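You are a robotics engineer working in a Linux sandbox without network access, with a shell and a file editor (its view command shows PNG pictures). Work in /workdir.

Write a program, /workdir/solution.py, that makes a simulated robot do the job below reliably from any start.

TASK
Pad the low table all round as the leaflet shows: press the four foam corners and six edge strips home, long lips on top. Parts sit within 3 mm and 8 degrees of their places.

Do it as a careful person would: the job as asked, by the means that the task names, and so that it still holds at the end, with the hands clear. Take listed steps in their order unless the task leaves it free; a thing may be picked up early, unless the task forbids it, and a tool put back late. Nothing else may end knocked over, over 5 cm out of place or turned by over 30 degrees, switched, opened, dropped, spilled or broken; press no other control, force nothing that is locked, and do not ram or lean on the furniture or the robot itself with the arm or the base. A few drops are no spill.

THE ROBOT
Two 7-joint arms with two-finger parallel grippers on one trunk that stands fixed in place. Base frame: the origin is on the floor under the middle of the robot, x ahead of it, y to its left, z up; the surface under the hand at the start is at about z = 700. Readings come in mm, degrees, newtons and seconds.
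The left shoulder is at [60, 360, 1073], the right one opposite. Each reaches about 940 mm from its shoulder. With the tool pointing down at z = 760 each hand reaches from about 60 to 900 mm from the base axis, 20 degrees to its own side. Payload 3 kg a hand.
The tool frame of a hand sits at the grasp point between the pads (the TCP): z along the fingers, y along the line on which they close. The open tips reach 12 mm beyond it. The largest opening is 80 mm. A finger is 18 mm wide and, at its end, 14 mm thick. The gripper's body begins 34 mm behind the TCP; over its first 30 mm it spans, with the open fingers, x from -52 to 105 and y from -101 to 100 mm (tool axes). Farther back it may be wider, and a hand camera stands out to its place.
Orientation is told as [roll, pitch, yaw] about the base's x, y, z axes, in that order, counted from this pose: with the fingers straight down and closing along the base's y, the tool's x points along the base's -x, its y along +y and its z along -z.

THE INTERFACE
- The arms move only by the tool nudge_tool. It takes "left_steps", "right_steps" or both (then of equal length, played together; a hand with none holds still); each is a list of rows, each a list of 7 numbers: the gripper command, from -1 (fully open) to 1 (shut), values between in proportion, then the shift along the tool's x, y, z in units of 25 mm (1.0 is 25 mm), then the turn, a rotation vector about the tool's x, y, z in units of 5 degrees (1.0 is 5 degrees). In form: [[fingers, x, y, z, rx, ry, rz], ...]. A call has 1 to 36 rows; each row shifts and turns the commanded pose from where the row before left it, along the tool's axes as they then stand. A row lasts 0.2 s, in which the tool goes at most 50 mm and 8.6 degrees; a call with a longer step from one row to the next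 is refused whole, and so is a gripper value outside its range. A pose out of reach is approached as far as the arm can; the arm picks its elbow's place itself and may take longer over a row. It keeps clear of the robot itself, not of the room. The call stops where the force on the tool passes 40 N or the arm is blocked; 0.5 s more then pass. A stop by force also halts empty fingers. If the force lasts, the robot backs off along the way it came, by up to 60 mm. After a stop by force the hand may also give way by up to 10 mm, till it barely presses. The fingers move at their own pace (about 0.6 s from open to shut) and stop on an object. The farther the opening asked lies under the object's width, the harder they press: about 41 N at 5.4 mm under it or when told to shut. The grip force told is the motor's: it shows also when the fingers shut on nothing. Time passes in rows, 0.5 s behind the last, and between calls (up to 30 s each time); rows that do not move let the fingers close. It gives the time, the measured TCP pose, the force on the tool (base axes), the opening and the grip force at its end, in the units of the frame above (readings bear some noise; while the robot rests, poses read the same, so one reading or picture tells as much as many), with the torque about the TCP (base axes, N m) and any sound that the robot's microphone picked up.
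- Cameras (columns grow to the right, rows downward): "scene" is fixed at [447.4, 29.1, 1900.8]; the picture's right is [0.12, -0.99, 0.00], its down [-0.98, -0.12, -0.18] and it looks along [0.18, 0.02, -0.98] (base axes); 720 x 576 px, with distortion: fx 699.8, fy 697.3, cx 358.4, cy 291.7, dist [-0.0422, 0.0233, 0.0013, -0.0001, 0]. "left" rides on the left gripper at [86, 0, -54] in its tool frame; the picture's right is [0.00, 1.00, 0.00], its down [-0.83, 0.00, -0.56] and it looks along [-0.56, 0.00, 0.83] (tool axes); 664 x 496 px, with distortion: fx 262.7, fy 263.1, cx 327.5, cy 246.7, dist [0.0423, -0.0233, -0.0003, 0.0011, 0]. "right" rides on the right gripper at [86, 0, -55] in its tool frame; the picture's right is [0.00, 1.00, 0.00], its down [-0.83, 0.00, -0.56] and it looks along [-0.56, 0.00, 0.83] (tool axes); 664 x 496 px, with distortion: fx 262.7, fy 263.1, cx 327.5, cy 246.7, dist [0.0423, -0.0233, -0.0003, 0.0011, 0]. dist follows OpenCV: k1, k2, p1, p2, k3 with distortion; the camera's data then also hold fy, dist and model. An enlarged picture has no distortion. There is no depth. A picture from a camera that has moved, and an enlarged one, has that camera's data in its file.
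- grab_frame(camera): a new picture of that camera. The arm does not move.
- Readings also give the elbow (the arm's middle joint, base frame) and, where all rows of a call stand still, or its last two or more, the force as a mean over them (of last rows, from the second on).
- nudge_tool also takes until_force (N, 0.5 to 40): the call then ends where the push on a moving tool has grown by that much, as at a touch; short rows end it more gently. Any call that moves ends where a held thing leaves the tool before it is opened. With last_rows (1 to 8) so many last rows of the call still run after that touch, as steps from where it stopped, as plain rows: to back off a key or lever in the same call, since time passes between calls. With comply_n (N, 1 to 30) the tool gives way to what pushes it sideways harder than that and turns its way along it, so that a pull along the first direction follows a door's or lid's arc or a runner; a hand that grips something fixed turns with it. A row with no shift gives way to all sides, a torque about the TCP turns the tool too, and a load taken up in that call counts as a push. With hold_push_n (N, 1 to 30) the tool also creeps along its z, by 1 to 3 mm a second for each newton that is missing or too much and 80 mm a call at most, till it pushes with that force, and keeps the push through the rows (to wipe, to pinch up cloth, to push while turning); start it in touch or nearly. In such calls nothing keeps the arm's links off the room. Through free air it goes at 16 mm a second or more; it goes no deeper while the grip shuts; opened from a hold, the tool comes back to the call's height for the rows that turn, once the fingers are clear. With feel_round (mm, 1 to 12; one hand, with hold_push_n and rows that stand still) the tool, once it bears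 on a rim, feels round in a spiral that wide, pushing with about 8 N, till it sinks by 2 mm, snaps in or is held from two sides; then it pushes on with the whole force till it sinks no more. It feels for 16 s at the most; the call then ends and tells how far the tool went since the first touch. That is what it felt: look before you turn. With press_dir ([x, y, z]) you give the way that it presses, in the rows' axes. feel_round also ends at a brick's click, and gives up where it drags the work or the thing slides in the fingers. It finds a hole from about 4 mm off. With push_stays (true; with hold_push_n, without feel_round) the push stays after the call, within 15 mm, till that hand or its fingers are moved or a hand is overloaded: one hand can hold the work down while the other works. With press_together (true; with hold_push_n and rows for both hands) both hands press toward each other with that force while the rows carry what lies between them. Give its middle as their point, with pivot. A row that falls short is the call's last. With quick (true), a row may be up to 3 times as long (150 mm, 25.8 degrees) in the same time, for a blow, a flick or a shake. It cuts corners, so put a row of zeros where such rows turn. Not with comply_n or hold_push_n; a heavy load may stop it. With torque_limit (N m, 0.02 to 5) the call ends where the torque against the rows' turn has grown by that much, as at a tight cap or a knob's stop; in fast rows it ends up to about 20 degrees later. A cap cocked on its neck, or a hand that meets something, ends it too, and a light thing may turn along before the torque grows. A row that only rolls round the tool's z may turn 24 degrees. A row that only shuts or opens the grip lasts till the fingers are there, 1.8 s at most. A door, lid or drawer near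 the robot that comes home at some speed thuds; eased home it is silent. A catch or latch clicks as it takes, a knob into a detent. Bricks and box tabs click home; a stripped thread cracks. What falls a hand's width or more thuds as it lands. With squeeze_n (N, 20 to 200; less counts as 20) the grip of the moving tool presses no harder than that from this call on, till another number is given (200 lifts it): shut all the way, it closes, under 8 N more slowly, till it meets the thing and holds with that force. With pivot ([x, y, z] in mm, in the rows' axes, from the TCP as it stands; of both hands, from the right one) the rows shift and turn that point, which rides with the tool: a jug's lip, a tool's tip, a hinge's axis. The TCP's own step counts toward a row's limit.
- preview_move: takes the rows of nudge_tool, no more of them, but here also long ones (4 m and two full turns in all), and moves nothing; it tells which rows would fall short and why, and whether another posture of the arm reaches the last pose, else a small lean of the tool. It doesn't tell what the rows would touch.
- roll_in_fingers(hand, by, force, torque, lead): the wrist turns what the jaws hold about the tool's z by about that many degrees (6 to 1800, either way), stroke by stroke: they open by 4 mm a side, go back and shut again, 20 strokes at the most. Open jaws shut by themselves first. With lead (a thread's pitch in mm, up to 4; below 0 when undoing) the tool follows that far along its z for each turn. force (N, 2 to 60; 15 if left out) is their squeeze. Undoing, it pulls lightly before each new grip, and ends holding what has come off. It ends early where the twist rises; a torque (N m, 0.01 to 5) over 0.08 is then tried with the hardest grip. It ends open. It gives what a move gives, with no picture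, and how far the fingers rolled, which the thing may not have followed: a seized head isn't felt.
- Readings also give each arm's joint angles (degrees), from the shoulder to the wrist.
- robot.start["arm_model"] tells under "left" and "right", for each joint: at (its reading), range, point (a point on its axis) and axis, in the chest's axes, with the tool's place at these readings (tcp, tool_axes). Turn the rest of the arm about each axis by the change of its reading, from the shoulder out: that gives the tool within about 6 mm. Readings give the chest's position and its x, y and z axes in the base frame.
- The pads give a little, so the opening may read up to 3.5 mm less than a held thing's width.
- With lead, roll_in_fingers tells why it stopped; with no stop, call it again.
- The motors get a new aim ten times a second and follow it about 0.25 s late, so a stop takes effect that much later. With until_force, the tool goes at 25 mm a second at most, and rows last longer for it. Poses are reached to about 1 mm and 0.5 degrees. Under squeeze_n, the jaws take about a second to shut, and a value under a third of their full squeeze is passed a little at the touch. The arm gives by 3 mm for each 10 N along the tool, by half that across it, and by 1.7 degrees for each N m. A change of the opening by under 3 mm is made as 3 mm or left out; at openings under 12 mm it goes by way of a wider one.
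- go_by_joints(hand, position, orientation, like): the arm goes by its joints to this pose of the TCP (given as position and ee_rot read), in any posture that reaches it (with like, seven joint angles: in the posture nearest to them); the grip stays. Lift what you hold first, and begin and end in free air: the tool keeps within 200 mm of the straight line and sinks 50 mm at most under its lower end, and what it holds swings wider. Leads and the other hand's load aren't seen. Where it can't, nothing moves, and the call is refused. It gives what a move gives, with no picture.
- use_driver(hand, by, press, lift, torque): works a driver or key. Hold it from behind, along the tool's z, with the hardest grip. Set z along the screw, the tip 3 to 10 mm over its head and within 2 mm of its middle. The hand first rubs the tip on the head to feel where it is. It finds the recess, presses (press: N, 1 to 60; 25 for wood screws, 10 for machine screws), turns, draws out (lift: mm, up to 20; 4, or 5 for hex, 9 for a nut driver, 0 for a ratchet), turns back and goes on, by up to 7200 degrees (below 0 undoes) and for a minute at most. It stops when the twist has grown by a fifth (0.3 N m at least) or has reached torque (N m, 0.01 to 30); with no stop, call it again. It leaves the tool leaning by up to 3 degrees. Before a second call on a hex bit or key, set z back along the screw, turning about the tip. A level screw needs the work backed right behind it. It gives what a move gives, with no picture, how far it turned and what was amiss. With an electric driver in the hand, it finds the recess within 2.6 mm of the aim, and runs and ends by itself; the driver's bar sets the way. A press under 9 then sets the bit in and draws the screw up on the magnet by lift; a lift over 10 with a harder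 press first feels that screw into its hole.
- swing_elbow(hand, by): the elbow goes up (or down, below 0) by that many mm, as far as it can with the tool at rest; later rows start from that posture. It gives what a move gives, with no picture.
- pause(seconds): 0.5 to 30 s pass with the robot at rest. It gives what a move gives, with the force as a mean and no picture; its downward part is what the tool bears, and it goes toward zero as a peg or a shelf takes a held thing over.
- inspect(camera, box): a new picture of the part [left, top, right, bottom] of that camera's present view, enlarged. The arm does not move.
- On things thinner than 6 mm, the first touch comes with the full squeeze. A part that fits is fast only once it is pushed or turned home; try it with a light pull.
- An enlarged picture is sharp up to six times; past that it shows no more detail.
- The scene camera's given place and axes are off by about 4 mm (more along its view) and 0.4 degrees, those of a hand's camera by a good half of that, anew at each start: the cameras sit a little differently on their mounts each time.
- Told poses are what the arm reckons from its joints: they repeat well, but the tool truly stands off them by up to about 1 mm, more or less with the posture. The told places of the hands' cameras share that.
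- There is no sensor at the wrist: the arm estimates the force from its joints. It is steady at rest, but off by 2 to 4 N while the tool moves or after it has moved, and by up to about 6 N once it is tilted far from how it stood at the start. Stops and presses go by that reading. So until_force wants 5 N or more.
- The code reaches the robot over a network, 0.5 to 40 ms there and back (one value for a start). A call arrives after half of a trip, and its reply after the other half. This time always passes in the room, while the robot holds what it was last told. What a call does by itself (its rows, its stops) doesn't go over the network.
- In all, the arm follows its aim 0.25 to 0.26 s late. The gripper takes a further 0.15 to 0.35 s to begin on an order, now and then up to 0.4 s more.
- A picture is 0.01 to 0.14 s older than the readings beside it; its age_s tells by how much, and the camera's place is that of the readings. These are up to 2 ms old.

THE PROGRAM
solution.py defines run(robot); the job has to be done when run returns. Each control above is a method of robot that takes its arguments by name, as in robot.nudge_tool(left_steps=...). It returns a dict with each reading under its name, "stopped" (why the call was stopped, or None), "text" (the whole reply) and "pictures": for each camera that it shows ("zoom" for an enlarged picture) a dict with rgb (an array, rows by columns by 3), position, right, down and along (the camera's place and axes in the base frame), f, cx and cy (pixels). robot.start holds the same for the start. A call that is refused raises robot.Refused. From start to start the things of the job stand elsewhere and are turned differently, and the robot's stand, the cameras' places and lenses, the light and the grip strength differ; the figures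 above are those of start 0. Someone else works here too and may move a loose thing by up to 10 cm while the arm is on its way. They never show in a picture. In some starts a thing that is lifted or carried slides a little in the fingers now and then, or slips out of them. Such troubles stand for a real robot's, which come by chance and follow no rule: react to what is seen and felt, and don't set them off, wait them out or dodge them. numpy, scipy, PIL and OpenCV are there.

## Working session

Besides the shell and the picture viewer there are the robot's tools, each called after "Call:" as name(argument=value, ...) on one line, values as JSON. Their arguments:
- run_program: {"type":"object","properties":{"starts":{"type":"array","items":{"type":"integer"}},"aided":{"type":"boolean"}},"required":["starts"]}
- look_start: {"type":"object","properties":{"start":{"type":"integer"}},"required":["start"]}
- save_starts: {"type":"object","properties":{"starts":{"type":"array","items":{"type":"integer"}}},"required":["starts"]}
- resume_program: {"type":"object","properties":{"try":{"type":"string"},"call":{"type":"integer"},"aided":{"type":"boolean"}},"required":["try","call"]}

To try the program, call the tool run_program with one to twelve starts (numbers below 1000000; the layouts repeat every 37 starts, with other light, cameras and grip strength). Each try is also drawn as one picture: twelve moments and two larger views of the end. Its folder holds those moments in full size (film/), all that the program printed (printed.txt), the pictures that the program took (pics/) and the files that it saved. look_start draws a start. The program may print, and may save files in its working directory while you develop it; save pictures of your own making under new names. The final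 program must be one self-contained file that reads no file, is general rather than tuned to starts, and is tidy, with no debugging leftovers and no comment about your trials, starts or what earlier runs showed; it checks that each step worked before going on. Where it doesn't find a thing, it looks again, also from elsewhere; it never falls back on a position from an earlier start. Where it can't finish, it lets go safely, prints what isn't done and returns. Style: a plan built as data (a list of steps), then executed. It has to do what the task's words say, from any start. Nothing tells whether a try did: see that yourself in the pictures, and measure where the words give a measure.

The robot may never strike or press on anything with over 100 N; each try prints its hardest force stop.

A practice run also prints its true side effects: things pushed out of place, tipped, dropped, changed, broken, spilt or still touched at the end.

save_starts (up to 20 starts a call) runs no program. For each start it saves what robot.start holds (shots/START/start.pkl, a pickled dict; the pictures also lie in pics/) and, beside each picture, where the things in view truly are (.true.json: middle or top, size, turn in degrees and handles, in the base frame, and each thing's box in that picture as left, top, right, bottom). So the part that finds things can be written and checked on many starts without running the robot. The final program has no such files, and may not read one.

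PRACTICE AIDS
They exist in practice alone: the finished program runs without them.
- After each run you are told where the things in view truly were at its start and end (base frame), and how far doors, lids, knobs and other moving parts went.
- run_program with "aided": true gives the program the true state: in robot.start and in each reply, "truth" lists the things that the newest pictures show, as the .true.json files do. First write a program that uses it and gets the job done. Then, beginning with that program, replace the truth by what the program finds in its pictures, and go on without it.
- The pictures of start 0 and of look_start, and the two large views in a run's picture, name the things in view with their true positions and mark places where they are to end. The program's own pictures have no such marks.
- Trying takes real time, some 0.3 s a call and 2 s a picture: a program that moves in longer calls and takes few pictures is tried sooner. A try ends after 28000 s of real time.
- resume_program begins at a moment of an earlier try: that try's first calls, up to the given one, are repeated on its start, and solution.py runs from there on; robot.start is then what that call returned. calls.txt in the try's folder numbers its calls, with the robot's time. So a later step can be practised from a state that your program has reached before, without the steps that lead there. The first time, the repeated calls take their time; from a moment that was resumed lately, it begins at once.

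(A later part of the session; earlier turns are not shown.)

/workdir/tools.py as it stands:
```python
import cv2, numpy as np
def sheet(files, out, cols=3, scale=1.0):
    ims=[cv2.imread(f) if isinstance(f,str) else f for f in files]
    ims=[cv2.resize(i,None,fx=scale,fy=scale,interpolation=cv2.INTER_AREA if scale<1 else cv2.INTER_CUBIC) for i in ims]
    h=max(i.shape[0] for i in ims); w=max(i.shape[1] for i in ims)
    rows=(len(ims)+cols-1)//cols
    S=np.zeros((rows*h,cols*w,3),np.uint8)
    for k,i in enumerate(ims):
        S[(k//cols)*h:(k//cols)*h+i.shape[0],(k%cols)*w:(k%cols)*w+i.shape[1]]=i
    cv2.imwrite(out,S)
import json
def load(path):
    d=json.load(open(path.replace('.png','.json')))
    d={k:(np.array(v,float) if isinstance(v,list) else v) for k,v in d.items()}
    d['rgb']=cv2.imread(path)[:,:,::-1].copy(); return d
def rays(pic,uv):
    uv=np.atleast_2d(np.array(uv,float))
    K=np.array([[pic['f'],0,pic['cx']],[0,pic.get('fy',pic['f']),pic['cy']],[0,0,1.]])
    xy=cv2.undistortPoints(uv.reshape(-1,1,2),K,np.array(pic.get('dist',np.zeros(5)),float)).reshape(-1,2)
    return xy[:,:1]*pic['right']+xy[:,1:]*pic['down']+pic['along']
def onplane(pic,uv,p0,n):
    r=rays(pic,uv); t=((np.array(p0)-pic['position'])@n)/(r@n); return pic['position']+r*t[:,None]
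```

```bash
cd /workdir; cat src/d_things.py src/e_sight.py src/ee_search.py
```

```text
# ---------------------------------------------------------------- the things of the job

class Solid:
    """A union of convex pieces, each given by its corners."""

    def __init__(self, *pieces):
        hulls = [ConvexHull(piece) for piece in pieces]
        planes = [np.unique(hull.equations.round(4), axis=0) for hull in hulls]
        self.planes = np.array([np.resize(each, (max(map(len, planes)), 4)) for each in planes], np.float32)
        self.points = np.vstack([hull.points[hull.vertices] for hull in hulls])
        self.low, self.high = self.points.min(axis=0), self.points.max(axis=0)
        edges = [(hull.points[np.delete(hull.simplices[a], k)], hull.equations[[a, b]])
                 for hull in hulls for (a, k), b in np.ndenumerate(hull.neighbors)
                 if a < b and hull.equations[a, :3] @ hull.equations[b, :3] < 0.99999]
        self.edges, self.sides = map(np.array, zip(*edges))

    def hit(self, eye, rays):
        """How far along each ray the solid begins, and its normal there."""
        depth, normals = np.full(len(rays), np.inf), np.zeros((len(rays), 3))
        with np.errstate(divide="ignore", invalid="ignore"):
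            ends = np.stack([(self.low - eye) / rays, (self.high - eye) / rays])
            near = np.flatnonzero(np.maximum(ends.min(axis=0).max(axis=1), 0) < ends.max(axis=0).min(axis=1))
            slopes = np.tensordot(rays[near].astype(np.float32), self.planes[..., :3], (1, 2))
            crossings = -(self.planes @ np.append(eye, 1).astype(np.float32)) / slopes
        entries = np.where(slopes < 0, crossings, -np.inf)
        inside = entries.max(axis=2)
        inside[(inside > np.where(slopes > 0, crossings, np.inf).min(axis=2)) | (inside < 0)] = np.inf
        piece, each = inside.argmin(axis=1), np.arange(len(near))
        depth[near] = inside[each, piece]
        normals[near] = self.planes[piece, entries[each, piece].argmax(axis=1), :3]
        return depth, normals

    def distance(self, points):
        """About how far each point lies outside."""
        far = np.linalg.norm(np.maximum(np.maximum(self.low - points, points - self.high), 0), axis=-1)
        near = far < 15
        inside = np.tensordot(points[near], self.planes[..., :3], (1, 2)) + self.planes[..., 3]
        far[near] = np.maximum(inside.max(axis=2).min(axis=1), np.where(far[near] > 0, far[near], -np.inf))
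        return far

    def outline(self, eye):
        """The edges on the pieces' outlines as seen from the eye, and the way out of the piece at each."""
        facing = self.sides @ np.append(eye, 1) > 0
        chosen = facing[:, 0] != facing[:, 1]
        return self.edges[chosen], self.sides[chosen, :, :3].sum(axis=1)


# The section of the foam as three convex pieces; the first number grows towards the mouth.
SECTION = [[(-16.5, 5.9), (-14.3, 9.9), (-12.0, 12.8), (-9.8, 14.5), (-7.0, 15.9), (-3.7, 16.8), (0.3, 17.2),
            (4.2, 17.0), (8.5, 16.4), (12.4, 15.1), (16.5, 12.3), (17.2, 10.2), (15.9, 8.1), (13.8, 6.5), (8.6, 5.9)],
           [(-16.5, 5.9), (-17.2, 0.0), (-16.7, -5.9), (-6.5, -5.9), (-6.5, 5.9)],
           [(-16.7, -5.9), (-16.0, -9.6), (-14.2, -13.5), (-12.5, -16.1), (-10.4, -17.2), (2.1, -17.2), (3.6, -16.1),
            (5.0, -14.1), (5.7, -11.1), (5.0, -8.8), (3.3, -7.0), (1.0, -5.9)]]
FOAM = 34.4
STRIP_LENGTH, LEG_LENGTH = 139.0, 66.0
CORNER_TIP = -37.7
TOP_SIZE, TOP_ROUNDING = np.array([391.0, 250.5, 11.6]), 13.0
TABLE_HEIGHT = 146.0


def corner_piece(section, leg):
    """One convex piece of one leg, from its end face round to the mitre."""
    bend, points = 10.9, []
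    for u, z in section:
        inset = u + FOAM / 2
        points.append((LEG_LENGTH, inset, z))
        if inset >= bend:
            points.append((inset, inset, z))
        else:
            points += [(bend - (bend - inset) * np.sin(a), bend - (bend - inset) * np.cos(a), z)
                       for a in np.radians([0, 22.5, 45])]
    return apply(shift(CORNER_TIP) @ turn("z", 45), np.array(points) * (1, -1, 1)) * (1, leg, 1)


def table_top():
    arc = np.radians(np.linspace(0, 90, 5))
    quarter = TOP_SIZE[:2] / 2 - TOP_ROUNDING + TOP_ROUNDING * np.c_[np.cos(arc), np.sin(arc)]
    quarter = np.c_[quarter, np.full(5, TOP_SIZE[2] / 2)]
    return Solid(np.vstack([quarter * signs for signs in itertools.product((1, -1), repeat=3)]))


SOLIDS = {"strip": Solid(*[[(u, y * STRIP_LENGTH / 2, z) for u, z in piece for y in (1, -1)] for piece in SECTION]),
          "corner": Solid(*[corner_piece(piece, leg) for piece in SECTION for leg in (1, -1)]),
          "table": table_top(),
          "legs": Solid(box_points((-150, -85, TOP_SIZE[2] / 2 - TABLE_HEIGHT), (150, 85, 0), 300)),
          "floor": Solid(box_points((300, -2000, -100), (2000, 2000, 0), 4000))}


@dataclass(eq=False)
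class Thing:
    """Something with a pose, which counts from what carries it: a hand, the table or the room."""
    kind: str
    pose: np.ndarray
    carrier: object = None
    width: float = 1.0  # between the fingers, before they squash it

    @property
    def colour(self):
        return {"table": "yellow", "strip": "pink", "corner": "pink"}.get(self.kind)

    @property
    def solid(self):
        return SOLIDS[self.kind]

    @property
    def place(self):
        return self.pose if self.carrier is None else self.carrier.pose @ self.pose


# ---------------------------------------------------------------- seeing

PINK = np.array([0.29, 0.03])  # the foam's log red/green and log green/blue
FINGER = Solid(box_points((-9.5, -0.5, -8), (9.5, 15, 10), 99),
               np.vstack([box_points((-10, 4, -8), (10, 16, -5), 99), box_points((-11, 8, -36), (11, 28, -22), 99)]))
PALM = Solid(box_points((-14, -104, -70), (14, 104, -34), 999))


@dataclass(eq=False)
class Camera:
    """What has been learned about a camera: how its mount is off, and its colour cast."""
    pose: np.ndarray = field(default_factory=shift)
    cast: np.ndarray = field(default_factory=lambda: np.zeros(2))


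def ramp(values, width):
    return np.clip(0.5 + values / width, 0, 1)


class View:
    """A picture without distortion, and where the robot was when it was taken."""

    def __init__(self, picture, camera, hands, owner):
        self.camera, self.owner = camera, owner
        self.focal = np.array([picture["f"], picture.get("fy", picture["f"])])
        self.centre = np.array([picture["cx"], picture["cy"]])
        matrix = np.r_[np.c_[np.diag(self.focal), self.centre], [[0, 0, 1]]]
        self.size = np.array(picture["rgb"].shape[1::-1])
        maps = cv2.initUndistortRectifyMap(matrix, np.array(picture["dist"]), None, matrix, self.size, cv2.CV_32FC1)
        self.rgb = cv2.remap(np.float32(picture["rgb"]), *maps, cv2.INTER_LINEAR, borderMode=cv2.BORDER_REPLICATE)
        self.told = shift(*picture["position"])
        self.told[:3, :3] = Rotation.from_matrix(np.c_[picture["right"], picture["down"], picture["along"]]).as_matrix()
        self.tools = {hand: hand.pose for hand in hands}
        self.openings = {hand: hand.opening for hand in hands}
        self.beads = np.vstack([np.c_[hand.arm.spheres(hand.joints)[0], hand.arm.beads[:, 3]]
                                for hand in hands if hand is not owner])
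        self.classify()

    def chroma(self):
        logs = np.log(cv2.GaussianBlur(self.rgb, (0, 0), 0.7) + 4)
        return logs[..., :2] - logs[..., 1:]

    def learn_cast(self):
        """Takes the camera's colour cast from the bright foam in this picture."""
        chroma, bright = self.chroma(), self.rgb[..., 0]
        foam = (chroma[..., 0] - chroma[..., 1] > 0.13) & (chroma[..., 0] > 0.16) & (bright > 70)
        foam = cv2.erode(np.uint8(foam), np.ones((5, 5))) > 0
        if foam.sum() > 400:
            self.camera.cast = np.median(chroma[foam & (bright > np.median(bright[foam]))], axis=0) - PINK
            self.classify()

    def classify(self):
        red, green = np.moveaxis(self.chroma() - np.float32(self.camera.cast), 2, 0)
        self.colours = {"pink": ramp(np.minimum(red - green - 0.17, red - 0.14), 0.06),
                        "yellow": ramp(np.minimum(green - 0.4, green - red - 0.17), 0.08)}

    @property
    def pose(self):
        return self.told @ self.camera.pose

    def frame_of(self, thing):
        """Where the thing was, in the camera's frame."""
        if thing.carrier in self.tools:
            squash = np.diag([1, min(1, (self.openings[thing.carrier] + 2) / thing.width), 1, 1])
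            return inverse(self.pose) @ self.tools[thing.carrier] @ squash @ thing.pose
        return inverse(self.pose) @ thing.place

    def pixels(self, points):
        """Where points of the camera's frame show."""
        return self.centre + self.focal * points[..., :2] / np.maximum(points[..., 2:], 1)

    def rays(self, pixels):
        return np.c_[(pixels - self.centre) / self.focal, np.ones(len(pixels))]

    def inside(self, pixels, margin=10):
        return ((pixels > margin) & (pixels < self.size - 1 - margin)).all(axis=-1)

    def read(self, image, pixels):
        grid = np.float32(pixels).reshape(len(pixels), -1, 2)
        values = [cv2.remap(image, grid[k:k + 30000], None, cv2.INTER_LINEAR) for k in range(0, len(grid), 30000)]
        return np.concatenate(values).reshape(pixels.shape[:-1] + image.shape[2:])

    def robot_depth(self, rays):
        """How far along each ray the robot itself gets in the way."""
        centres = apply(inverse(self.pose), self.beads[:, :3])
        along = unit(rays) @ centres.T
        covered = ((centres ** 2).sum(axis=1) - along ** 2 < (self.beads[:, 3] + 8) ** 2) & (along > 0)
        depth = np.where(covered, along - self.beads[:, 3], np.inf).min(axis=1) / np.linalg.norm(rays, axis=1)
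        if self.owner:
            tool, half = inverse(self.pose) @ self.tools[self.owner], self.openings[self.owner] / 2
            for solid, frame in ((PALM, tool), (FINGER, tool @ shift(y=half)),
                                 (FINGER, tool @ turn("z", 180) @ shift(y=half))):
                depth = np.minimum(depth, cast(solid, frame, rays)[0])
        return depth

    def render(self, pixels, things):
        """For each pixel: the depth, the number of the thing that shows (-1 for none) and its normal."""
        rays = self.rays(pixels)
        hits = [cast(thing.solid, self.frame_of(thing), rays) for thing in things]
        depths, normals = map(np.array, zip(*hits))
        first, each = depths.argmin(axis=0), np.arange(len(rays))
        return depths[first, each], np.where(np.isfinite(depths[first, each]), first, -1), normals[first, each]

    def outline(self, thing, things):
        """Points of the thing where its colour should end in this picture, and the way across that edge."""
        frame = self.frame_of(thing)
        edges, outward = thing.solid.outline(np.linalg.inv(frame)[:3, 3])
        marks = np.cumsum(np.linalg.norm(edges[:, 1] - edges[:, 0], axis=1))
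        along = np.arange(0.5, marks[-1], 5.0 if thing.kind == "table" else 2.0)
        edge = np.searchsorted(marks, along)
        way = unit(edges[edge, 1] - edges[edge, 0])
        points = edges[edge, 1] - way * (marks[edge] - along)[:, None]
        seen = apply(frame, points)
        pixels = self.pixels(seen)
        across = unit(self.pixels(apply(frame, points + 0.1 * way)) - pixels) @ [[0, 1], [-1, 0]]
        across *= np.sign(((self.pixels(apply(frame, points + 0.1 * outward[edge])) - pixels) * across).sum(axis=1))[:, None]
        keep = np.flatnonzero((seen[:, 2] > 15) & self.inside(pixels, 12))
        keep = keep[np.unique((pixels[keep] // 4) @ (1, 999), return_index=True)[1]]
        if len(keep):
            probes = np.vstack([pixels[keep] + offset * across[keep] for offset in (-3, -0.7, 1, 3.5)])
            depth, shown, _ = self.render(probes, things)
            shown = shown.reshape(4, -1)
            alike = np.array([other.colour == thing.colour for other in things] + [False])
            front = depth.reshape(4, -1)[2:] > seen[keep, 2] - 15
            free = self.robot_depth(self.rays(probes)).reshape(4, -1) > seen[keep, 2] + 25
            keep = keep[(shown[:2] == things.index(thing)).all(axis=0) & ~alike[shown[2:]].any(axis=0)
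                        & front.all(axis=0) & free.all(axis=0)]
        return points[keep], across[keep]

    def find_edges(self, pixels, across, colour, reach):
        """How far across each pixel the colour really ends, and whether it was found to end."""
        steps = np.arange(-reach - 3, reach + 4)
        line = self.read(self.colours[colour], pixels[:, None] + steps[:, None] * across[:, None])
        sums = line[:, :-2] + line[:, 1:-1] + line[:, 2:]
        fall = (sums[:, :-4] - sums[:, 4:]) / 3
        best = (fall * np.exp(-0.5 * (steps[3:-3] / (1.5 * reach)) ** 2)).argmax(axis=1)
        offset = steps[3:-3][best].astype(float)
        found = (fall[np.arange(len(best)), best] > 0.5) & self.inside(pixels + offset[:, None] * across)
        for span in (3.0, 2.0):
            fine = offset[:, None] + np.linspace(-span, span, 13)
            line = self.read(self.rgb, pixels[:, None] + fine[..., None] * across[:, None])
            change = (np.diff(line, axis=1) ** 2).sum(axis=2) + 1e-6
            offset = (change * (fine[:, 1:] + fine[:, :-1]) / 2).sum(axis=1) / change.sum(axis=1)
        return offset, found


def cast(solid, frame, rays):
    back = np.linalg.inv(frame)
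    depth, normals = solid.hit(back[:3, 3], rays @ back[:3, :3].T)
    return depth, normals @ frame[:3, :3].T


def pixel_slope(view, seen, across):
    """How many pixels each point goes across its edge for a millimetre along each of the camera's axes."""
    slope = across * view.focal / seen[:, 2:]
    return np.c_[slope, -(slope * seen[:, :2]).sum(axis=1) / seen[:, 2]]


def match_edges(view, thing, things, reach):
    """Points of the thing's outline, and for each the line in the picture on which it should lie."""
    points, across = view.outline(thing, things)
    if not len(points):
        return points, across, np.zeros(0), 0
    pixels = view.pixels(apply(view.frame_of(thing), points))
    offset, found = view.find_edges(pixels, across, thing.colour, reach)
    return points[found], across[found], ((pixels * across).sum(axis=1) + offset)[found], len(points)


def fit(doubts, views, things, reaches=(12, 6, 3, 2)):
    """Moves things and camera mounts until the outlines lie on the pictures' edges.

    doubts gives, for each that may move, how far it may be off along and about its own axes.
    Returns the share of the outlines that then fit, and how many points that are.
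    """
    free = list(doubts)
    first = [item.pose for item in free]
    weights = np.concatenate([1 / np.r_[doubt[:3], np.radians(doubt[3:])] for doubt in doubts.values()])
    moving = [thing for thing in things if thing.colour and (thing in doubts or thing.carrier in doubts)]
    for reach in reaches:
        matches = [(view, thing, *match_edges(view, thing, things, reach)) for view in views for thing in moving]
        for _ in range(3):
            rows = [np.diag(weights)]
            errors = [weights * np.concatenate([untwist(inverse(a) @ item.pose) for a, item in zip(first, free)])]
            good = 0
            for view, thing, points, across, lines, _ in matches:
                seen = apply(view.frame_of(thing), points)
                error = (view.pixels(seen) * across).sum(axis=1) - lines
                slope = pixel_slope(view, seen, across)
                row = np.zeros((len(points), len(weights)))
                for k, item in enumerate(free):
                    if item in (thing, thing.carrier, view.camera):
                        frame, sign = (shift(), -1) if item is view.camera else (view.frame_of(item), 1)
                        local = sign * slope @ frame[:3, :3]
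                        row[:, 6 * k:6 * k + 6] = np.c_[local, np.cross(apply(inverse(frame), seen), local)]
                trust = 0.5 / np.sqrt(1 + (3 * error / reach) ** 2)
                rows.append(row * trust[:, None])
                errors.append(error * trust)
                good += int((np.abs(error) < 1.2).sum())
            step = np.linalg.lstsq(np.vstack(rows), -np.concatenate(errors), rcond=None)[0]
            for k, item in enumerate(free):
                item.pose = item.pose @ twist(step[6 * k:6 * k + 6])
    return good / max(sum(match[-1] for match in matches), 1), good


# Straight pieces of the outline of a wide open finger, on the face that the camera sees (tool y, z).
FINGER_OUTLINE = [((44.0, 9.2), (52.5, 9.2)), ((54.5, 7.0), (54.5, -4.5)), ((56.8, -8.4), (66.0, -21.4))]


def align_camera(view):
    """Finds where a hand's camera sits from the open fingers against the table's top; tells whether they fit."""
    ends = np.array([[(9.0, side * y, z) for y, z in line] for line in FINGER_OUTLINE for side in (1, -1)])
    points = np.linspace(ends[:, 0], ends[:, 1], 10).reshape(-1, 3)
    inward = np.cross(np.tile(unit(ends[:, 1] - ends[:, 0]), (10, 1)), (1, 0, 0)) * np.sign(points[:, 1:2])
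    for reach in (18, 18, 8, 3, 2):
        tool = inverse(view.pose) @ view.tools[view.owner]
        seen = apply(tool, points)
        pixels = view.pixels(seen)
        along = unit(view.pixels(apply(tool, points + 0.1 * np.cross(inward, (1, 0, 0)))) - pixels)
        across = along @ [[0, 1], [-1, 0]]
        across *= np.sign(((view.pixels(apply(tool, points + 0.1 * inward)) - pixels) * across).sum(axis=1))[:, None]
        offset, found = view.find_edges(pixels, across, "yellow", reach)
        slope = pixel_slope(view, seen, across)
        step = least_squares(lambda x: np.r_[(slope @ x + offset)[found], x / 20], np.zeros(3), loss="soft_l1").x
        view.camera.pose = view.camera.pose @ shift(*step)
    return (found & (np.abs(offset) < 1)).mean() > 0.7


# ---------------------------------------------------------------- searching

CELL = 4.0
CELLS = np.stack(np.meshgrid(np.arange(220, 1040, CELL), np.arange(-680, 760, CELL), indexing="ij"), axis=-1)


def from_above(views, colour, level, things):
    """A map of a level plane: 1 where the pictures show the colour, -1 where they do not, 0 where it is hidden."""
    cells = np.c_[CELLS.reshape(-1, 2), np.full(CELLS[..., 0].size, level)]
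    votes, voters = np.zeros(len(cells)), np.zeros(len(cells))
    for view in views:
        seen = apply(inverse(view.pose), cells)
        pixels = view.pixels(seen)
        shown = np.flatnonzero(view.inside(pixels) & (seen[:, 2] > 50))
        shown = shown[view.robot_depth(view.rays(pixels[shown])) > seen[shown, 2]]
        if things:
            shown = shown[view.render(pixels[shown], things)[0] > seen[shown, 2] + 20]
        weight = 1 / seen[shown, 2] ** 2
        votes[shown] += weight * (2 * view.read(view.colours[colour], pixels[shown]) - 1)
        voters[shown] += weight
    return np.float32(votes / np.maximum(voters, 1e-12)).reshape(CELLS.shape[:2])


def matches(chart, solid, level):
    """The places on the map where the solid's outline from above fits, the best first."""
    size = int(np.linalg.norm(solid.high) / CELL) + 7
    cells = CELL * np.mgrid[-size:size + 1, -size:size + 1].reshape(2, -1).T
    yaws = np.arange(0, 360, 240 / size)
    scores = []
    for yaw in yaws:
        depth = cast(solid, shift(z=1e4) @ turn("z", yaw), np.c_[cells / 1e4, np.ones(len(cells))])[0]
        inside = np.float32(np.isfinite(depth)).reshape(2 * size + 1, -1)
        around = cv2.dilate(inside, np.ones((11, 11))) - cv2.dilate(inside, np.ones((5, 5)))
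        scores.append(cv2.filter2D(chart, -1, 0.6 * inside / inside.sum() - 0.4 * around / around.sum()))
    yaws, scores = yaws[np.argmax(scores, axis=0)], np.max(scores, axis=0)
    while scores.max() > 0.4:
        spot = np.unravel_index(scores.argmax(), scores.shape)
        yield shift(*CELLS[spot], level) @ turn("z", yaws[spot])
        scores[np.linalg.norm(CELLS - CELLS[spot], axis=2) < 32] = 0
```

```bash
cd /workdir; cat src/f_routes.py src/g_grips.py src/h_choices.py
```

```text
# ---------------------------------------------------------------- keeping clear

def spread_over(poses, points):
    """The points of a frame at each of its poses."""
    poses = np.asarray(poses).reshape(-1, 4, 4)
    return np.einsum("nij,pj->npi", poses[:, :3, :3], points) + poses[:, None, :3, 3]


def apply_each(poses, point):
    return spread_over(poses, [point])[:, 0]


def room_for(points, things, radii=0.0):
    """For each row of points, the least distance to any of the things."""
    room = np.full(len(points), 1e3)
    for thing in things:
        room = np.minimum(room, (thing.solid.distance(apply(inverse(thing.place), points)) - radii).min(axis=1))
    return room


def room_for_arm(arm, poses, joints, things):
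    """The least distance of the gripper's body and of the arm's links from the things."""
    links = arm.beads[:, 3] > 45
    return np.minimum(room_for(spread_over(poses, HAND_SHELL), things),
                      room_for(arm.spheres(joints)[:, links], things, arm.beads[links, 3]))


def room_between(arm, joints, other, other_joints):
    """The least distance between two arms, for each pair of their postures."""
    theirs = other.spheres(other_joints)
    radii = arm.beads[:, 3, None] + np.tile(other.beads[:, 3], len(theirs))
    return np.array([(cdist(mine, theirs.reshape(-1, 3)) - radii).min(axis=0).reshape(len(theirs), -1).min(axis=1)
                     for mine in arm.spheres(joints)])


def swing(start, goal, long_way):
    """Poses from start to goal, turning about the upright either way round."""
    first, last = heading(start[:3, 1]), heading(goal[:3, 1])
    yaw = wrap(last - first)
    yaw -= 360 * np.sign(yaw) * long_way
    unturned = shift(*goal[:3, 3]) @ turn("z", -yaw) @ shift(*-goal[:3, 3]) @ goal
    length, angle = gap(start, unturned)
    count = int(np.ceil(max(length / 40, (abs(yaw) + angle) / 8, 1)))
    way = [between(start, unturned, (k + 1) / count) for k in range(count)]
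    for k, pose in enumerate(way):
        pose[:3, :3] = turn("z", yaw * (k + 1) / count)[:3, :3] @ pose[:3, :3]
    return way


def follow(arm, way, joints):
    """The postures along a way, or None where the arm cannot follow it."""
    postures = []
    for pose in way:
        joints, there = arm.solve(pose, joints, rounds=6)
        if not there[0] or arm.slack(joints)[0] < 3:
            return None
        postures.append(joints[0])
    return np.array(postures)


def routes(arm, start, goal, cruise):
    """Ways up from the start, across and down to the goal, the plainest first."""
    side = arm.points[0] * (1, 0.9, 1) + (430, 0, 0)
    for extra, detour in ((0, False), (-40, False), (90, False), (0, True), (200, False), (120, True)):
        up, over = (raised(pose, max(cruise + extra - pose[2, 3], 0)) for pose in (start, goal))
        for long_way in (False, True):
            across = swing(up, over, long_way)
            if detour:
                middle = across[len(across) // 2]
                middle = shift(*(side - middle[:3, 3]) * (1, 1, 0)) @ middle
                across = swing(up, middle, False) + swing(middle, over, False)
            yield divide([start, up], 35, 8) + across + divide([over, goal], 35, 8)


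def plan_route(hand, goal, cruise, things):
    """A way to the goal that keeps the arm and its load off the things and the other arm, or None."""
    other = hand.body.other(hand)
    held = [thing for thing in things if thing.carrier is hand]
    others = [thing for thing in things if thing.carrier is not hand]
    load = np.vstack([finger_shell(hand.asked)] + [apply(thing.pose, thing.solid.points) for thing in held])
    for way in routes(hand.arm, hand.pose, goal, cruise):
        poses = [hand.pose] + way
        joints = follow(hand.arm, poses, hand.joints)
        if joints is not None:
            rooms = (room_between(hand.arm, joints, other.arm, other.joints)[:, 0],
                     room_for_arm(hand.arm, poses, joints, others), room_for(spread_over(poses, load), others))
            if all(room.min() > min(20, room[0] - 4, room[-1] - 4) for room in rooms) and rooms[0][-1] > 8:
                return way
    return None


# ---------------------------------------------------------------- grips and seats

BEST_LEAN = {"strip": 20, "corner": 9}


@dataclass(eq=False)
class Grip:
    pose: np.ndarray  # of the tool, in the guard's frame
    width: float
    cost: float


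def grip_on(kind, lean, rake, flip, leg=1, tip=7.0):
    """A grip from above whose finger on the open side stays over the table's top.

    A strip is taken across, a corner between the end of one leg and the back of the other.  The hand
    leans outwards, so that the pads face each other through the foam, and may be raked sideways.
    """
    frame = shift() if kind == "strip" else shift(CORNER_TIP) @ turn("z", 45 * leg) @ shift(y=-20 * leg)
    tool = turn("y", -lean) @ turn("x", -rake * flip) @ turn("z", 90 * flip) @ FINGERS_DOWN
    across = turn("y", -lean)[:3, 0]
    points = apply(inverse(frame), SOLIDS[kind].points)
    back, front = (points @ across).min(), (points @ across).max()
    width = front - back
    tool = shift(*across * (back + front) / 2) @ tool
    fingers = apply(tool, finger_shell(width - 6.5))
    lowest = fingers[fingers @ across > (back + front) / 2, 2].min()
    tool = shift(*turn("y", -lean)[:3, 2] * (tip - lowest) / np.cos(np.radians(lean))) @ tool
    return Grip(frame @ tool, width, (rake / 30) ** 2 + ((lean - BEST_LEAN[kind]) / 15) ** 2)


GRIPS = {"strip": [grip_on("strip", lean, rake, flip)
                   for lean in (13, 20, 28) for rake in (-15, 0, 15, 30) for flip in (1, -1)],
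         "corner": [grip_on("corner", 9, rake, flip, leg)
                    for rake in (-10, 0, 15, 30) for flip in (1, -1) for leg in (1, -1)]}


@dataclass(eq=False)
class Seat:
    name: str
    kind: str
    pose: np.ndarray  # of the guard, in the table's frame

    def at(self, table, out=0.0, up=0.0):
        return table.pose @ self.pose @ shift(-out, 0, up)


def leaflet():
    """The seats in the leaflet's order."""
    x, y = TOP_SIZE[:2] / 2 - 6.0
    inset = -CORNER_TIP / np.sqrt(2) - FOAM / 2
    ends = (("one", 1), ("the other", -1))

    def corners(title, side):
        return [Seat(f"{name} corner of the {title} long side", "corner",
                     shift(end * (x - inset), side * (y - inset)) @ turn("z", heading((-end, -side))))
                for name, end in ends]

    def long_strips(title, side):
        return [Seat(f"{name} strip of the {title} long side", "strip",
                     shift(end * (STRIP_LENGTH / 2 + 0.4), side * y) @ turn("z", -90 * side)) for name, end in ends]

    short_strips = [Seat(f"the strip of {name} short side", "strip", shift(end * x) @ turn("z", 90 + 90 * end))
                    for name, end in ends]
    return (corners("first", -1) + long_strips("first", -1) + corners("second", 1) + short_strips
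            + long_strips("second", 1))


# ---------------------------------------------------------------- choosing

OUTSIDE = {"strip": 40.0, "corner": 34.0}  # how far from its seat a guard comes down to the table's height
OUT_OF_QUESTION = 1e3
NEAREST_FOOT = 365.0  # no foot of the table is set down nearer to the robot, where the bench ends


def ease(hand, poses, things, opening=None):
    """Postures for these tool poses, and how awkward or tight each is."""
    poses = np.asarray(poses).reshape(-1, 4, 4)
    joints, cost = np.zeros((len(poses), 7)), np.full(len(poses), np.inf)
    near = np.linalg.norm(apply_each(poses, (0, 0, -207)) - hand.arm.points[0], axis=1) < 830
    if near.any():
        joints[near], cost[near] = hand.arm.reach(poses[near])
    near = np.isfinite(cost)
    if near.any():
        room = room_for_arm(hand.arm, poses[near], joints[near], things)
        if opening is not None:
            room = np.minimum(room, 10 + room_for(spread_over(poses[near], finger_shell(opening)), things))
        cost[near] += np.where(room < 5, np.inf, (np.maximum(16 - room, 0) / 10) ** 2)
    return joints, cost


class Holds:
    """The ways in which a hand can press the table down, with its shut fingers well inside the table's feet."""

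    def __init__(self, hand, table, things=()):
        spots = [(x, y, 0) for x in (-120, -45, 45, 120) for y in (-65, 65)] + [(-120, 0, 0), (120, 0, 0)]
        options = list(itertools.product(spots, range(0, 360, 30), (-14, 4, 22)))
        tools = [turn("z", yaw) @ turn("y", lean) @ FINGERS_DOWN for _, yaw, lean in options]
        heights = TOP_SIZE[2] / 2 - spread_over(tools, finger_shell(0))[..., 2].min(axis=1)
        poses = np.array([table.pose @ shift(x, y, z) @ tool for ((x, y, _), *_), z, tool in zip(options, heights, tools)])
        joints, cost = ease(hand, poses, things, 0)
        cost += [(lean / 35) ** 2 + (spot[0] / 220) ** 2 + (spot[1] / 130) ** 2 for spot, _, lean in options]
        usable = cost < 1.8
        self.hand, self.poses, self.joints, self.cost = hand, poses[usable], joints[usable], cost[usable]
        self.spots = np.array([spot for spot, *_ in options])[usable]

    def rate(self, seat, worker, postures):
        """For each posture of the working arm, how bad each hold is."""
        aside = apply(inverse(seat.pose), self.spots)[:, 1]
        room = room_between(worker.arm, postures, self.hand.arm, self.joints)
        return self.cost + (aside / 80) ** 2 + np.where(room < 14, np.inf, (np.maximum(65 - room, 0) / 28) ** 2)


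def rate_seat(hand, seat, table, holds=None):
    """For each grip, how hard it is to bring a guard to this seat while the other hand holds the table."""
    stops = [seat.at(table), seat.at(table, OUTSIDE[seat.kind]), seat.at(table, OUTSIDE[seat.kind], 80)]
    joints, cost = ease(hand, [stop @ grip.pose for stop in stops for grip in GRIPS[seat.kind]], [table])
    cost = cost.reshape(len(stops), -1).max(axis=0)
    usable = np.flatnonzero(np.isfinite(cost))
    if holds and len(usable):
        low, _, high = joints.reshape(len(stops), -1, 7)[:, usable]
        worst = np.maximum(holds.rate(seat, hand, low), holds.rate(seat, hand, high))
        cost[usable] += worst.min(axis=1, initial=np.inf) / 3
    return cost


def rate_pick(hand, guard, things):
    """For each grip, how hard it is to take this guard from where it lies."""
    grips = GRIPS[guard.kind]
    things = [thing for thing in things if thing is not guard] + [floor_under(guard)]
    poses = [raised(guard.pose @ grip.pose, height) for grip in grips for height in (0, 45, 90, 135)]
    cost = ease(hand, poses, things, min(80, grips[0].width + 14))[1].reshape(len(grips), -1).max(axis=1)
    return cost + [grip.cost for grip in grips]


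def floor_under(guard):
    return Thing("floor", shift(z=apply(guard.pose, guard.solid.points)[:, 2].min()))


def share_out(hands, seats, guards, table, picks):
    """Gives each seat a guard, a hand and a grip so that all of them go as easily as may be.

    picks(seat, hand, guard) rates the grips on a guard.  Returns (cost, hand, guard, grip) for each seat.
    """
    options = {}
    holds = {hand: Holds(hand.body.other(hand), table) for hand in hands}
    for seat, hand in itertools.product(seats, hands):
        at_seat = rate_seat(hand, seat, table, holds[hand])
        for guard in guards:
            if guard.kind == seat.kind:
                cost = np.minimum(at_seat + picks(seat, hand, guard), OUT_OF_QUESTION)
                option = cost.min(), hand, guard, GRIPS[guard.kind][cost.argmin()]
                options[seat, guard] = min(option, options.get((seat, guard), option), key=lambda each: each[0])
    nothing = (OUT_OF_QUESTION, None, None, None)
    costs = [[options.get((seat, guard), nothing)[0] for guard in guards] for seat in seats]
    given = dict(zip(*linear_sum_assignment(np.reshape(costs, (len(seats), len(guards))))))
    return [options.get((seat, guards[given[k]]), nothing) if k in given else nothing for k, seat in enumerate(seats)]


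def bearing_poses(table, padded):
    """Poses of the left and the right hand in which the table's top rests between their slanted fingers."""
    quarter = max(range(4), key=lambda k: (table @ turn("z", 90 * k))[1, 0])
    rim = shift(8.5, 0, -9.6) if padded else shift(-3.5, 0, -TOP_SIZE[2] / 2)
    hand = shift(TOP_SIZE[quarter % 2] / 2) @ rim @ turn("y", 25) @ turn("z", 180) @ FINGERS_DOWN @ shift(9, 0, 2)
    return [table @ turn("z", 90 * quarter + half_turn) @ hand for half_turn in (0, 180)]


def moved(pose, by, yaw):
    return shift(*(pose[:3, 3] + by)) @ turn("z", yaw) @ shift(*-pose[:3, 3]) @ pose


def out_of_place(pose, home):
    return np.linalg.norm((pose - home)[:2, 3]) > 45 or abs(wrap(heading(pose[:, 0]) - heading(home[:, 0]))) > 27


def best_work_place(hands, seats, guards, table):
    """The pose nearest to the table's own in which all its seats are within easy reach."""
    def bother(move):
        nearer, yaw = move
        return 0.3 * any(move) + 0.4 * (nearer > 45) + (nearer / 250) ** 2 + (yaw / 70) ** 2

    best = np.inf, table.pose
    for move in sorted(itertools.product((0, 20, 40, 65, 90, 120, 150), (0, 12, -12, 23, -23)), key=bother):
        if bother(move) >= best[0]:
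            break
        there = Thing("table", moved(table.pose, (-move[0], 0, 0), move[1]))
        far = max((seat for seat in seats if seat.kind == "strip"), key=lambda seat: seat.at(there)[0, 3])
        if bother(move) + min(rate_seat(hand, far, there).min() for hand in hands) - 0.9 >= best[0]:
            continue
        things = [there, Thing("legs", shift(), there)]
        if any(move) and apply(there.pose, SOLIDS["legs"].points)[:, 0].min() < NEAREST_FOOT:
            continue
        picks = {(hand, guard): rate_pick(hand, guard, things) for hand in hands for guard in guards}
        costs = [cost for cost, *_ in share_out(hands, seats, guards, there, lambda _, *pair: picks[pair])]
        total = bother(move) + np.linalg.norm(np.maximum(np.subtract(costs, 1.0), 0))
        if any(move):
            total += sum(ease(hand, pose, [])[1][0] / 4 for hand, pose in zip(hands, bearing_poses(there.pose, False)))
            total += OUT_OF_QUESTION * any(room_for(spread_over(g.pose, g.solid.points), things)[0] < 25 for g in guards)
        best = min(best, (total, there.pose), key=lambda each: each[0])
    return best[1]
```

```bash
cd /workdir; cat src/i_room.py; cat hook.py off.py
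```

```text
# ---------------------------------------------------------------- what the robot knows of the room

BENCH = 700.0
WANTED = {"strip": 6, "corner": 4}
# The ways in which a guard can lie, the upright one first.
RESTS = {"strip": [turn("z", yaw) @ turn("y", roll) for roll in (0, 62, -90) for yaw in (0, 180)],
         "corner": [shift(), turn("x", 180)]}


class Room:
    def __init__(self, body):
        self.body = body
        self.cameras = {hand: Camera() for hand in body.hands}
        self.table = None
        self.guards = []

    @property
    def things(self):
        return [self.table, Thing("legs", shift(), self.table), *self.guards] if self.table else []

    def carried_by(self, carrier):
        return [guard for guard in self.guards if guard.carrier is carrier]

    def missing(self, kind):
        return WANTED[kind] - sum(guard.kind == kind for guard in self.guards)

    def look(self, hand):
        picture = self.body.call("grab_frame", camera=hand.name)["pictures"][hand.name]
        return View(picture, self.cameras[hand], self.body.hands, hand)

    def refit(self, thing, views, doubt, reaches=(12, 6, 3, 2)):
        """Corrects the thing's pose by the pictures; leaves it and tells so if they do not show it there."""
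        before = thing.pose
        share, count = fit({thing: doubt}, views, self.things, reaches)
        if share < 0.55 or count < 20:
            thing.pose = before
            return False
        return True

    def find_table(self, views):
        known = self.table is not None
        self.table = self.table or Thing("table", shift(z=BENCH + TABLE_HEIGHT))
        if known and self.refit(self.table, views, (10, 10, 5, 3, 3, 5), (20, 10, 5, 3, 2)):
            return True
        before = self.table.pose
        chart = from_above(views, "yellow", before[2, 3], [])
        for pose in itertools.islice(matches(chart, self.table.solid, before[2, 3]), 3):
            self.table.pose = pose @ turn("z", 180 * (pose[:3, 0] @ before[:3, 0] < 0))
            if self.refit(self.table, views, (30, 30, 20, 8, 8, 8), (25, 12, 6, 3, 2)):
                return True
        self.table.pose = before
        self.table = self.table if known else None
        return False

    def find_guards(self, views):
        """Looks for the missing guards round the table's feet and on its top."""
        top = self.table.pose[2, 3] + TOP_SIZE[2] / 2
        for ground, kind in itertools.product((top - TABLE_HEIGHT + 4, top), WANTED):
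            if self.missing(kind):
                chart = from_above(views, "pink", ground + FOAM / 2, self.things)
                for pose in matches(chart, SOLIDS[kind], ground + FOAM / 2):
                    if self.missing(kind):
                        self.identify(kind, pose, views)

    def identify(self, kind, pose, views):
        """Tries each way of lying at this place, and takes the guard on if one of them fits."""
        best, found = 0.62, None
        for rest in RESTS[kind]:
            guard = Thing(kind, pose @ rest)
            share, count = fit({guard: (12, 12, 12, 4, 4, 12)}, views, self.things + [guard], (8, 4, 2))
            share -= 0.12 * (rest[2, 2] < 1)
            alone = room_for(spread_over(guard.pose, 0.7 * guard.solid.points), self.guards)[0] > 0
            if share > best and count >= 25 and alone:
                best, found = share, guard
        if found:
            self.guards.append(found)
        return found


# ---- dev hooks
import pickle, traceback
np.set_printoptions(precision=1, suppress=True, linewidth=220)
LOG = open('log.txt', 'w'); REC = []; JOB = []
def log(*a): print(*[np.round(x, 2) if isinstance(x, (float, np.floating)) else x for x in a], file=LOG, flush=True)
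def six(p):
    t = untwist(p); return np.r_[t[:3], np.degrees(t[3:])]
def nameof(c): return None if c is None else getattr(c, 'name', 'table')
def truth_of(b, thing):
    c = [t for t in b.reading.get('truth', []) if thing.kind in t['name'] and 'size' in t and ('foam' in t['name'] or thing.kind == 'table')]
    if not c: return ''
    p = apply(thing.place, (0, 0, -67.2) if thing.kind == 'table' else (0, 0, 0))
    t = min(c, key=lambda t: np.linalg.norm(t['centre'] - p))
    yaw = heading(thing.place[:, 1 if thing.kind != 'table' else 0])
    return f"err {(p - t['centre']) @ thing.place[:3, :3]} dyaw {(yaw - t['yaw'] + 90) % 180 - 90:.1f} tilt {np.degrees(np.arccos(thing.place[2, 2])):.1f}/{t['tilt']}"
_call = Body.call
def call(self, control, **k):
    self.n = getattr(self, 'n', 0) + 1
    r = _call(self, control, **k)
    heard = [l for l in r['text'].splitlines() if l.startswith('heard')]
    if r['stopped'] or heard: log(f'    #{self.n}', (r['stopped'] or '')[:110], heard)
    return r
Body.call = call
_look = Room.look
def look(self, hand):
    v = _look(self, hand); v.n = self.body.n
    REC.append(dict(n=v.n, hand=hand.name, reading={k: x for k, x in self.body.reading.items() if k not in ('pictures', 'text')},
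                    things=[(t.kind, t.pose, nameof(t.carrier), t.width) for t in self.things],
                    cams={h.name: (c.pose, c.cast) for h, c in self.cameras.items()}))
    return v
Room.look = look
_fit = fit; LAST = [None]
def fit(*a, **k):
    LAST[0] = _fit(*a, **k); return LAST[0]
_refit = Room.refit
def refit(self, thing, views, *a, **k):
    p = thing.pose; ok = _refit(self, thing, views, *a, **k)
    log(f'  #{self.body.n} fit', thing.kind, nameof(thing.carrier), 'ok' if ok else 'FAIL', f'{LAST[0][0]:.2f} {LAST[0][1]}', 'moved', six(inverse(p) @ thing.pose), truth_of(self.body, thing),
        f'open {thing.carrier.opening:.1f} {thing.carrier.read("gripper_force"):.1f}N' if isinstance(thing.carrier, Hand) else '')
    return ok
Room.refit = refit
def trace(name, after=None):
    f = getattr(Job, name)
    def g(self, *a, **k):
        if not JOB: JOB.append(self)
        if not after: log(f'#{getattr(self.body, "n", 0)} t={self.body.reading["time"]:.0f}', name, *[getattr(x, 'name', '') for x in a])
        try: r = f(self, *a, **k)
        except Trouble as e: log('  TROUBLE in', name, str(e)[:150]); raise
        if after: log(f'  #{self.body.n}', name, *after(self, r, *a))
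        return r
    setattr(Job, name, g)
for n in ('survey', 'search', 'bring_within_reach', 'put_table_back', 'pad', 'recover', 'withdraw'): trace(n)
trace('survey', lambda j, r: [six(c.pose) for c in j.room.cameras.values()] + [len(j.loose), j.table.pose[:3, 3], truth_of(j.body, j.table)])
trace('choose', lambda j, r, s: [r[0].name, r[1].pose[:3, 3], 'grip', GRIPS[s.kind].index(r[2])])
trace('hold_table', lambda j, r, w, *a: [j.holder.force, apply(inverse(j.table.pose), j.holder.pose[:3, 3])])
trace('both', lambda j, r, *a: [h.force for h in j.hands] + [truth_of(j.body, j.table)])
trace('push_home', lambda j, r, h, goal, way: [r, 'past', (h.pose - goal)[:3, 3] @ way, 'F', h.force @ way, h.force])
_run = run
def run(robot):
    try: _run(robot)
    except Exception: log(traceback.format_exc()); raise
    finally: pickle.dump(REC, open('rec.pkl', 'wb'))
"""offline helpers"""
import json
import glob, pickle
from lib import *
from tools import sheet, load
exec(open('dev.py').read())
class FakeRobot:
    def __init__(s, start): s.start = start
def views_of(run, start=36):
    S = pickle.load(open(f'{run}/shots.pkl', 'rb'))
    files = [f for f in sorted(glob.glob(f'{run}/pics/*.png')) if 'zoom' not in f][3:]
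    b = Body(FakeRobot(pickle.load(open(f'shots/{start}/start.pkl', 'rb'))))
    cams = {n: Camera() for n in ('left', 'right', 'scene')}
    for s, f in zip(S, files):
        b.reading = s['reading']; owner = {h.name: h for h in b.hands}.get(s['cam'])
        s['view'] = View(load(f), cams[s['cam']], b.hands, owner); s['hand'] = owner
    return S, b, cams
def overlay(view, things, scale=2, robot=False, box=None):
    im = cv2.resize(np.clip(view.rgb[:, :, ::-1] * 1.3, 0, 255).astype('u1'), None, fx=scale, fy=scale, interpolation=cv2.INTER_CUBIC)
    if robot:
        g = np.mgrid[0:view.size[1], 0:view.size[0]][::-1].reshape(2, -1).T
        m = np.isfinite(view.robot_depth(view.rays(g))).reshape(view.size[::-1]).astype('u1')
        cv2.drawContours(im, [c * scale for c in cv2.findContours(m, cv2.RETR_LIST, cv2.CHAIN_APPROX_NONE)[0]], -1, (255, 255, 0), 1)
    for t in things:
        if not t.colour: continue
        pts, across = view.outline(t, things)
        if not len(pts): continue
        px = view.pixels(apply(view.frame_of(t), pts)); off, found = view.find_edges(px, across, t.colour, 3)
        for p, o, f in zip(px, off, found):
            cv2.circle(im, tuple(((p + .5) * scale * 16 - 8).astype(int)), 20, (0, 255, 0) if f and abs(o) < 1.2 else (0, 160, 255) if f else (0, 0, 255), -1, cv2.LINE_AA, 4)
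    if box: im = im[box[1] * scale:box[3] * scale, box[0] * scale:box[2] * scale]
    return im
def show6(p): 
    t = untwist(p); return np.r_[t[:3], np.degrees(t[3:])]
def layout(s):
    T={}
    for f in glob.glob(f'shots/{s}/pics/*.true.json'):
        for t in json.load(open(f))['things']: T[(t['name'],tuple(t['centre']))]=t
    T=list(T.values()); tt=near(T,'table',[600,0])
    st=np.array([t['centre'] for t in T if 'strip' in t['name']]); x0=st[:,0].min(); yl=st[:,1].max()
    G=[Thing('strip',shift(x0+72*k,y,732)) for k in range(3) for y in (yl,yl-670)]
    G+=[Thing('corner',shift(x0-94,yl+dy,732)@turn('z',135)) for dy in (-60,34,-621,-719)]
    return Thing('table',true_table(tt)),G,Body(FakeRobot(pickle.load(open(f'shots/{s}/start.pkl','rb'))))
class Rec:
    """rebuilds the room at the looks of a run"""
    def __init__(s, run):
        s.run=run; s.R={r['n']:r for r in pickle.load(open(f'{run}/rec.pkl','rb'))}
        s.b=Body(FakeRobot(next(iter(s.R.values()))['reading'])); s.room=Room(s.b); s.H={h.name:h for h in s.b.hands}
        s.F=dict(zip(s.R,sorted([f for f in glob.glob(f'{run}/pics/*.png') if 'zoom' not in f and not f.split('/')[-1].startswith('000')],key=lambda f:int(f.split('/')[-1].split('_')[0]))))
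    def view(s,n):
        r=s.R[n]; s.b.reading=r['reading']; h=s.H[r['hand']]
        for k,(p,c) in r['cams'].items(): s.room.cameras[s.H[k]].pose,s.room.cameras[s.H[k]].cast=p,c
        v=View(load(s.F[n]),s.room.cameras[h],s.b.hands,h); v.n=n; return v
    def at(s,n):
        v=s.view(n); T=s.R[n]['things']; room=s.room
        room.table=Thing('table',T[0][1]) if T else None
        room.guards=[Thing(k,p,{'table':room.table,**s.H}.get(c),w) for k,p,c,w in T[2:]]
        return v
    def guard(s,p): return min(s.room.guards,key=lambda g:np.linalg.norm(g.place[:len(p),3]-p))
    def held(s): return [g for g in s.room.guards if isinstance(g.carrier,Hand)][0]
def pinkish(v): return np.uint8(np.dstack([v.colours['pink']*0,v.colours['yellow'],v.colours['pink']])*255)
```

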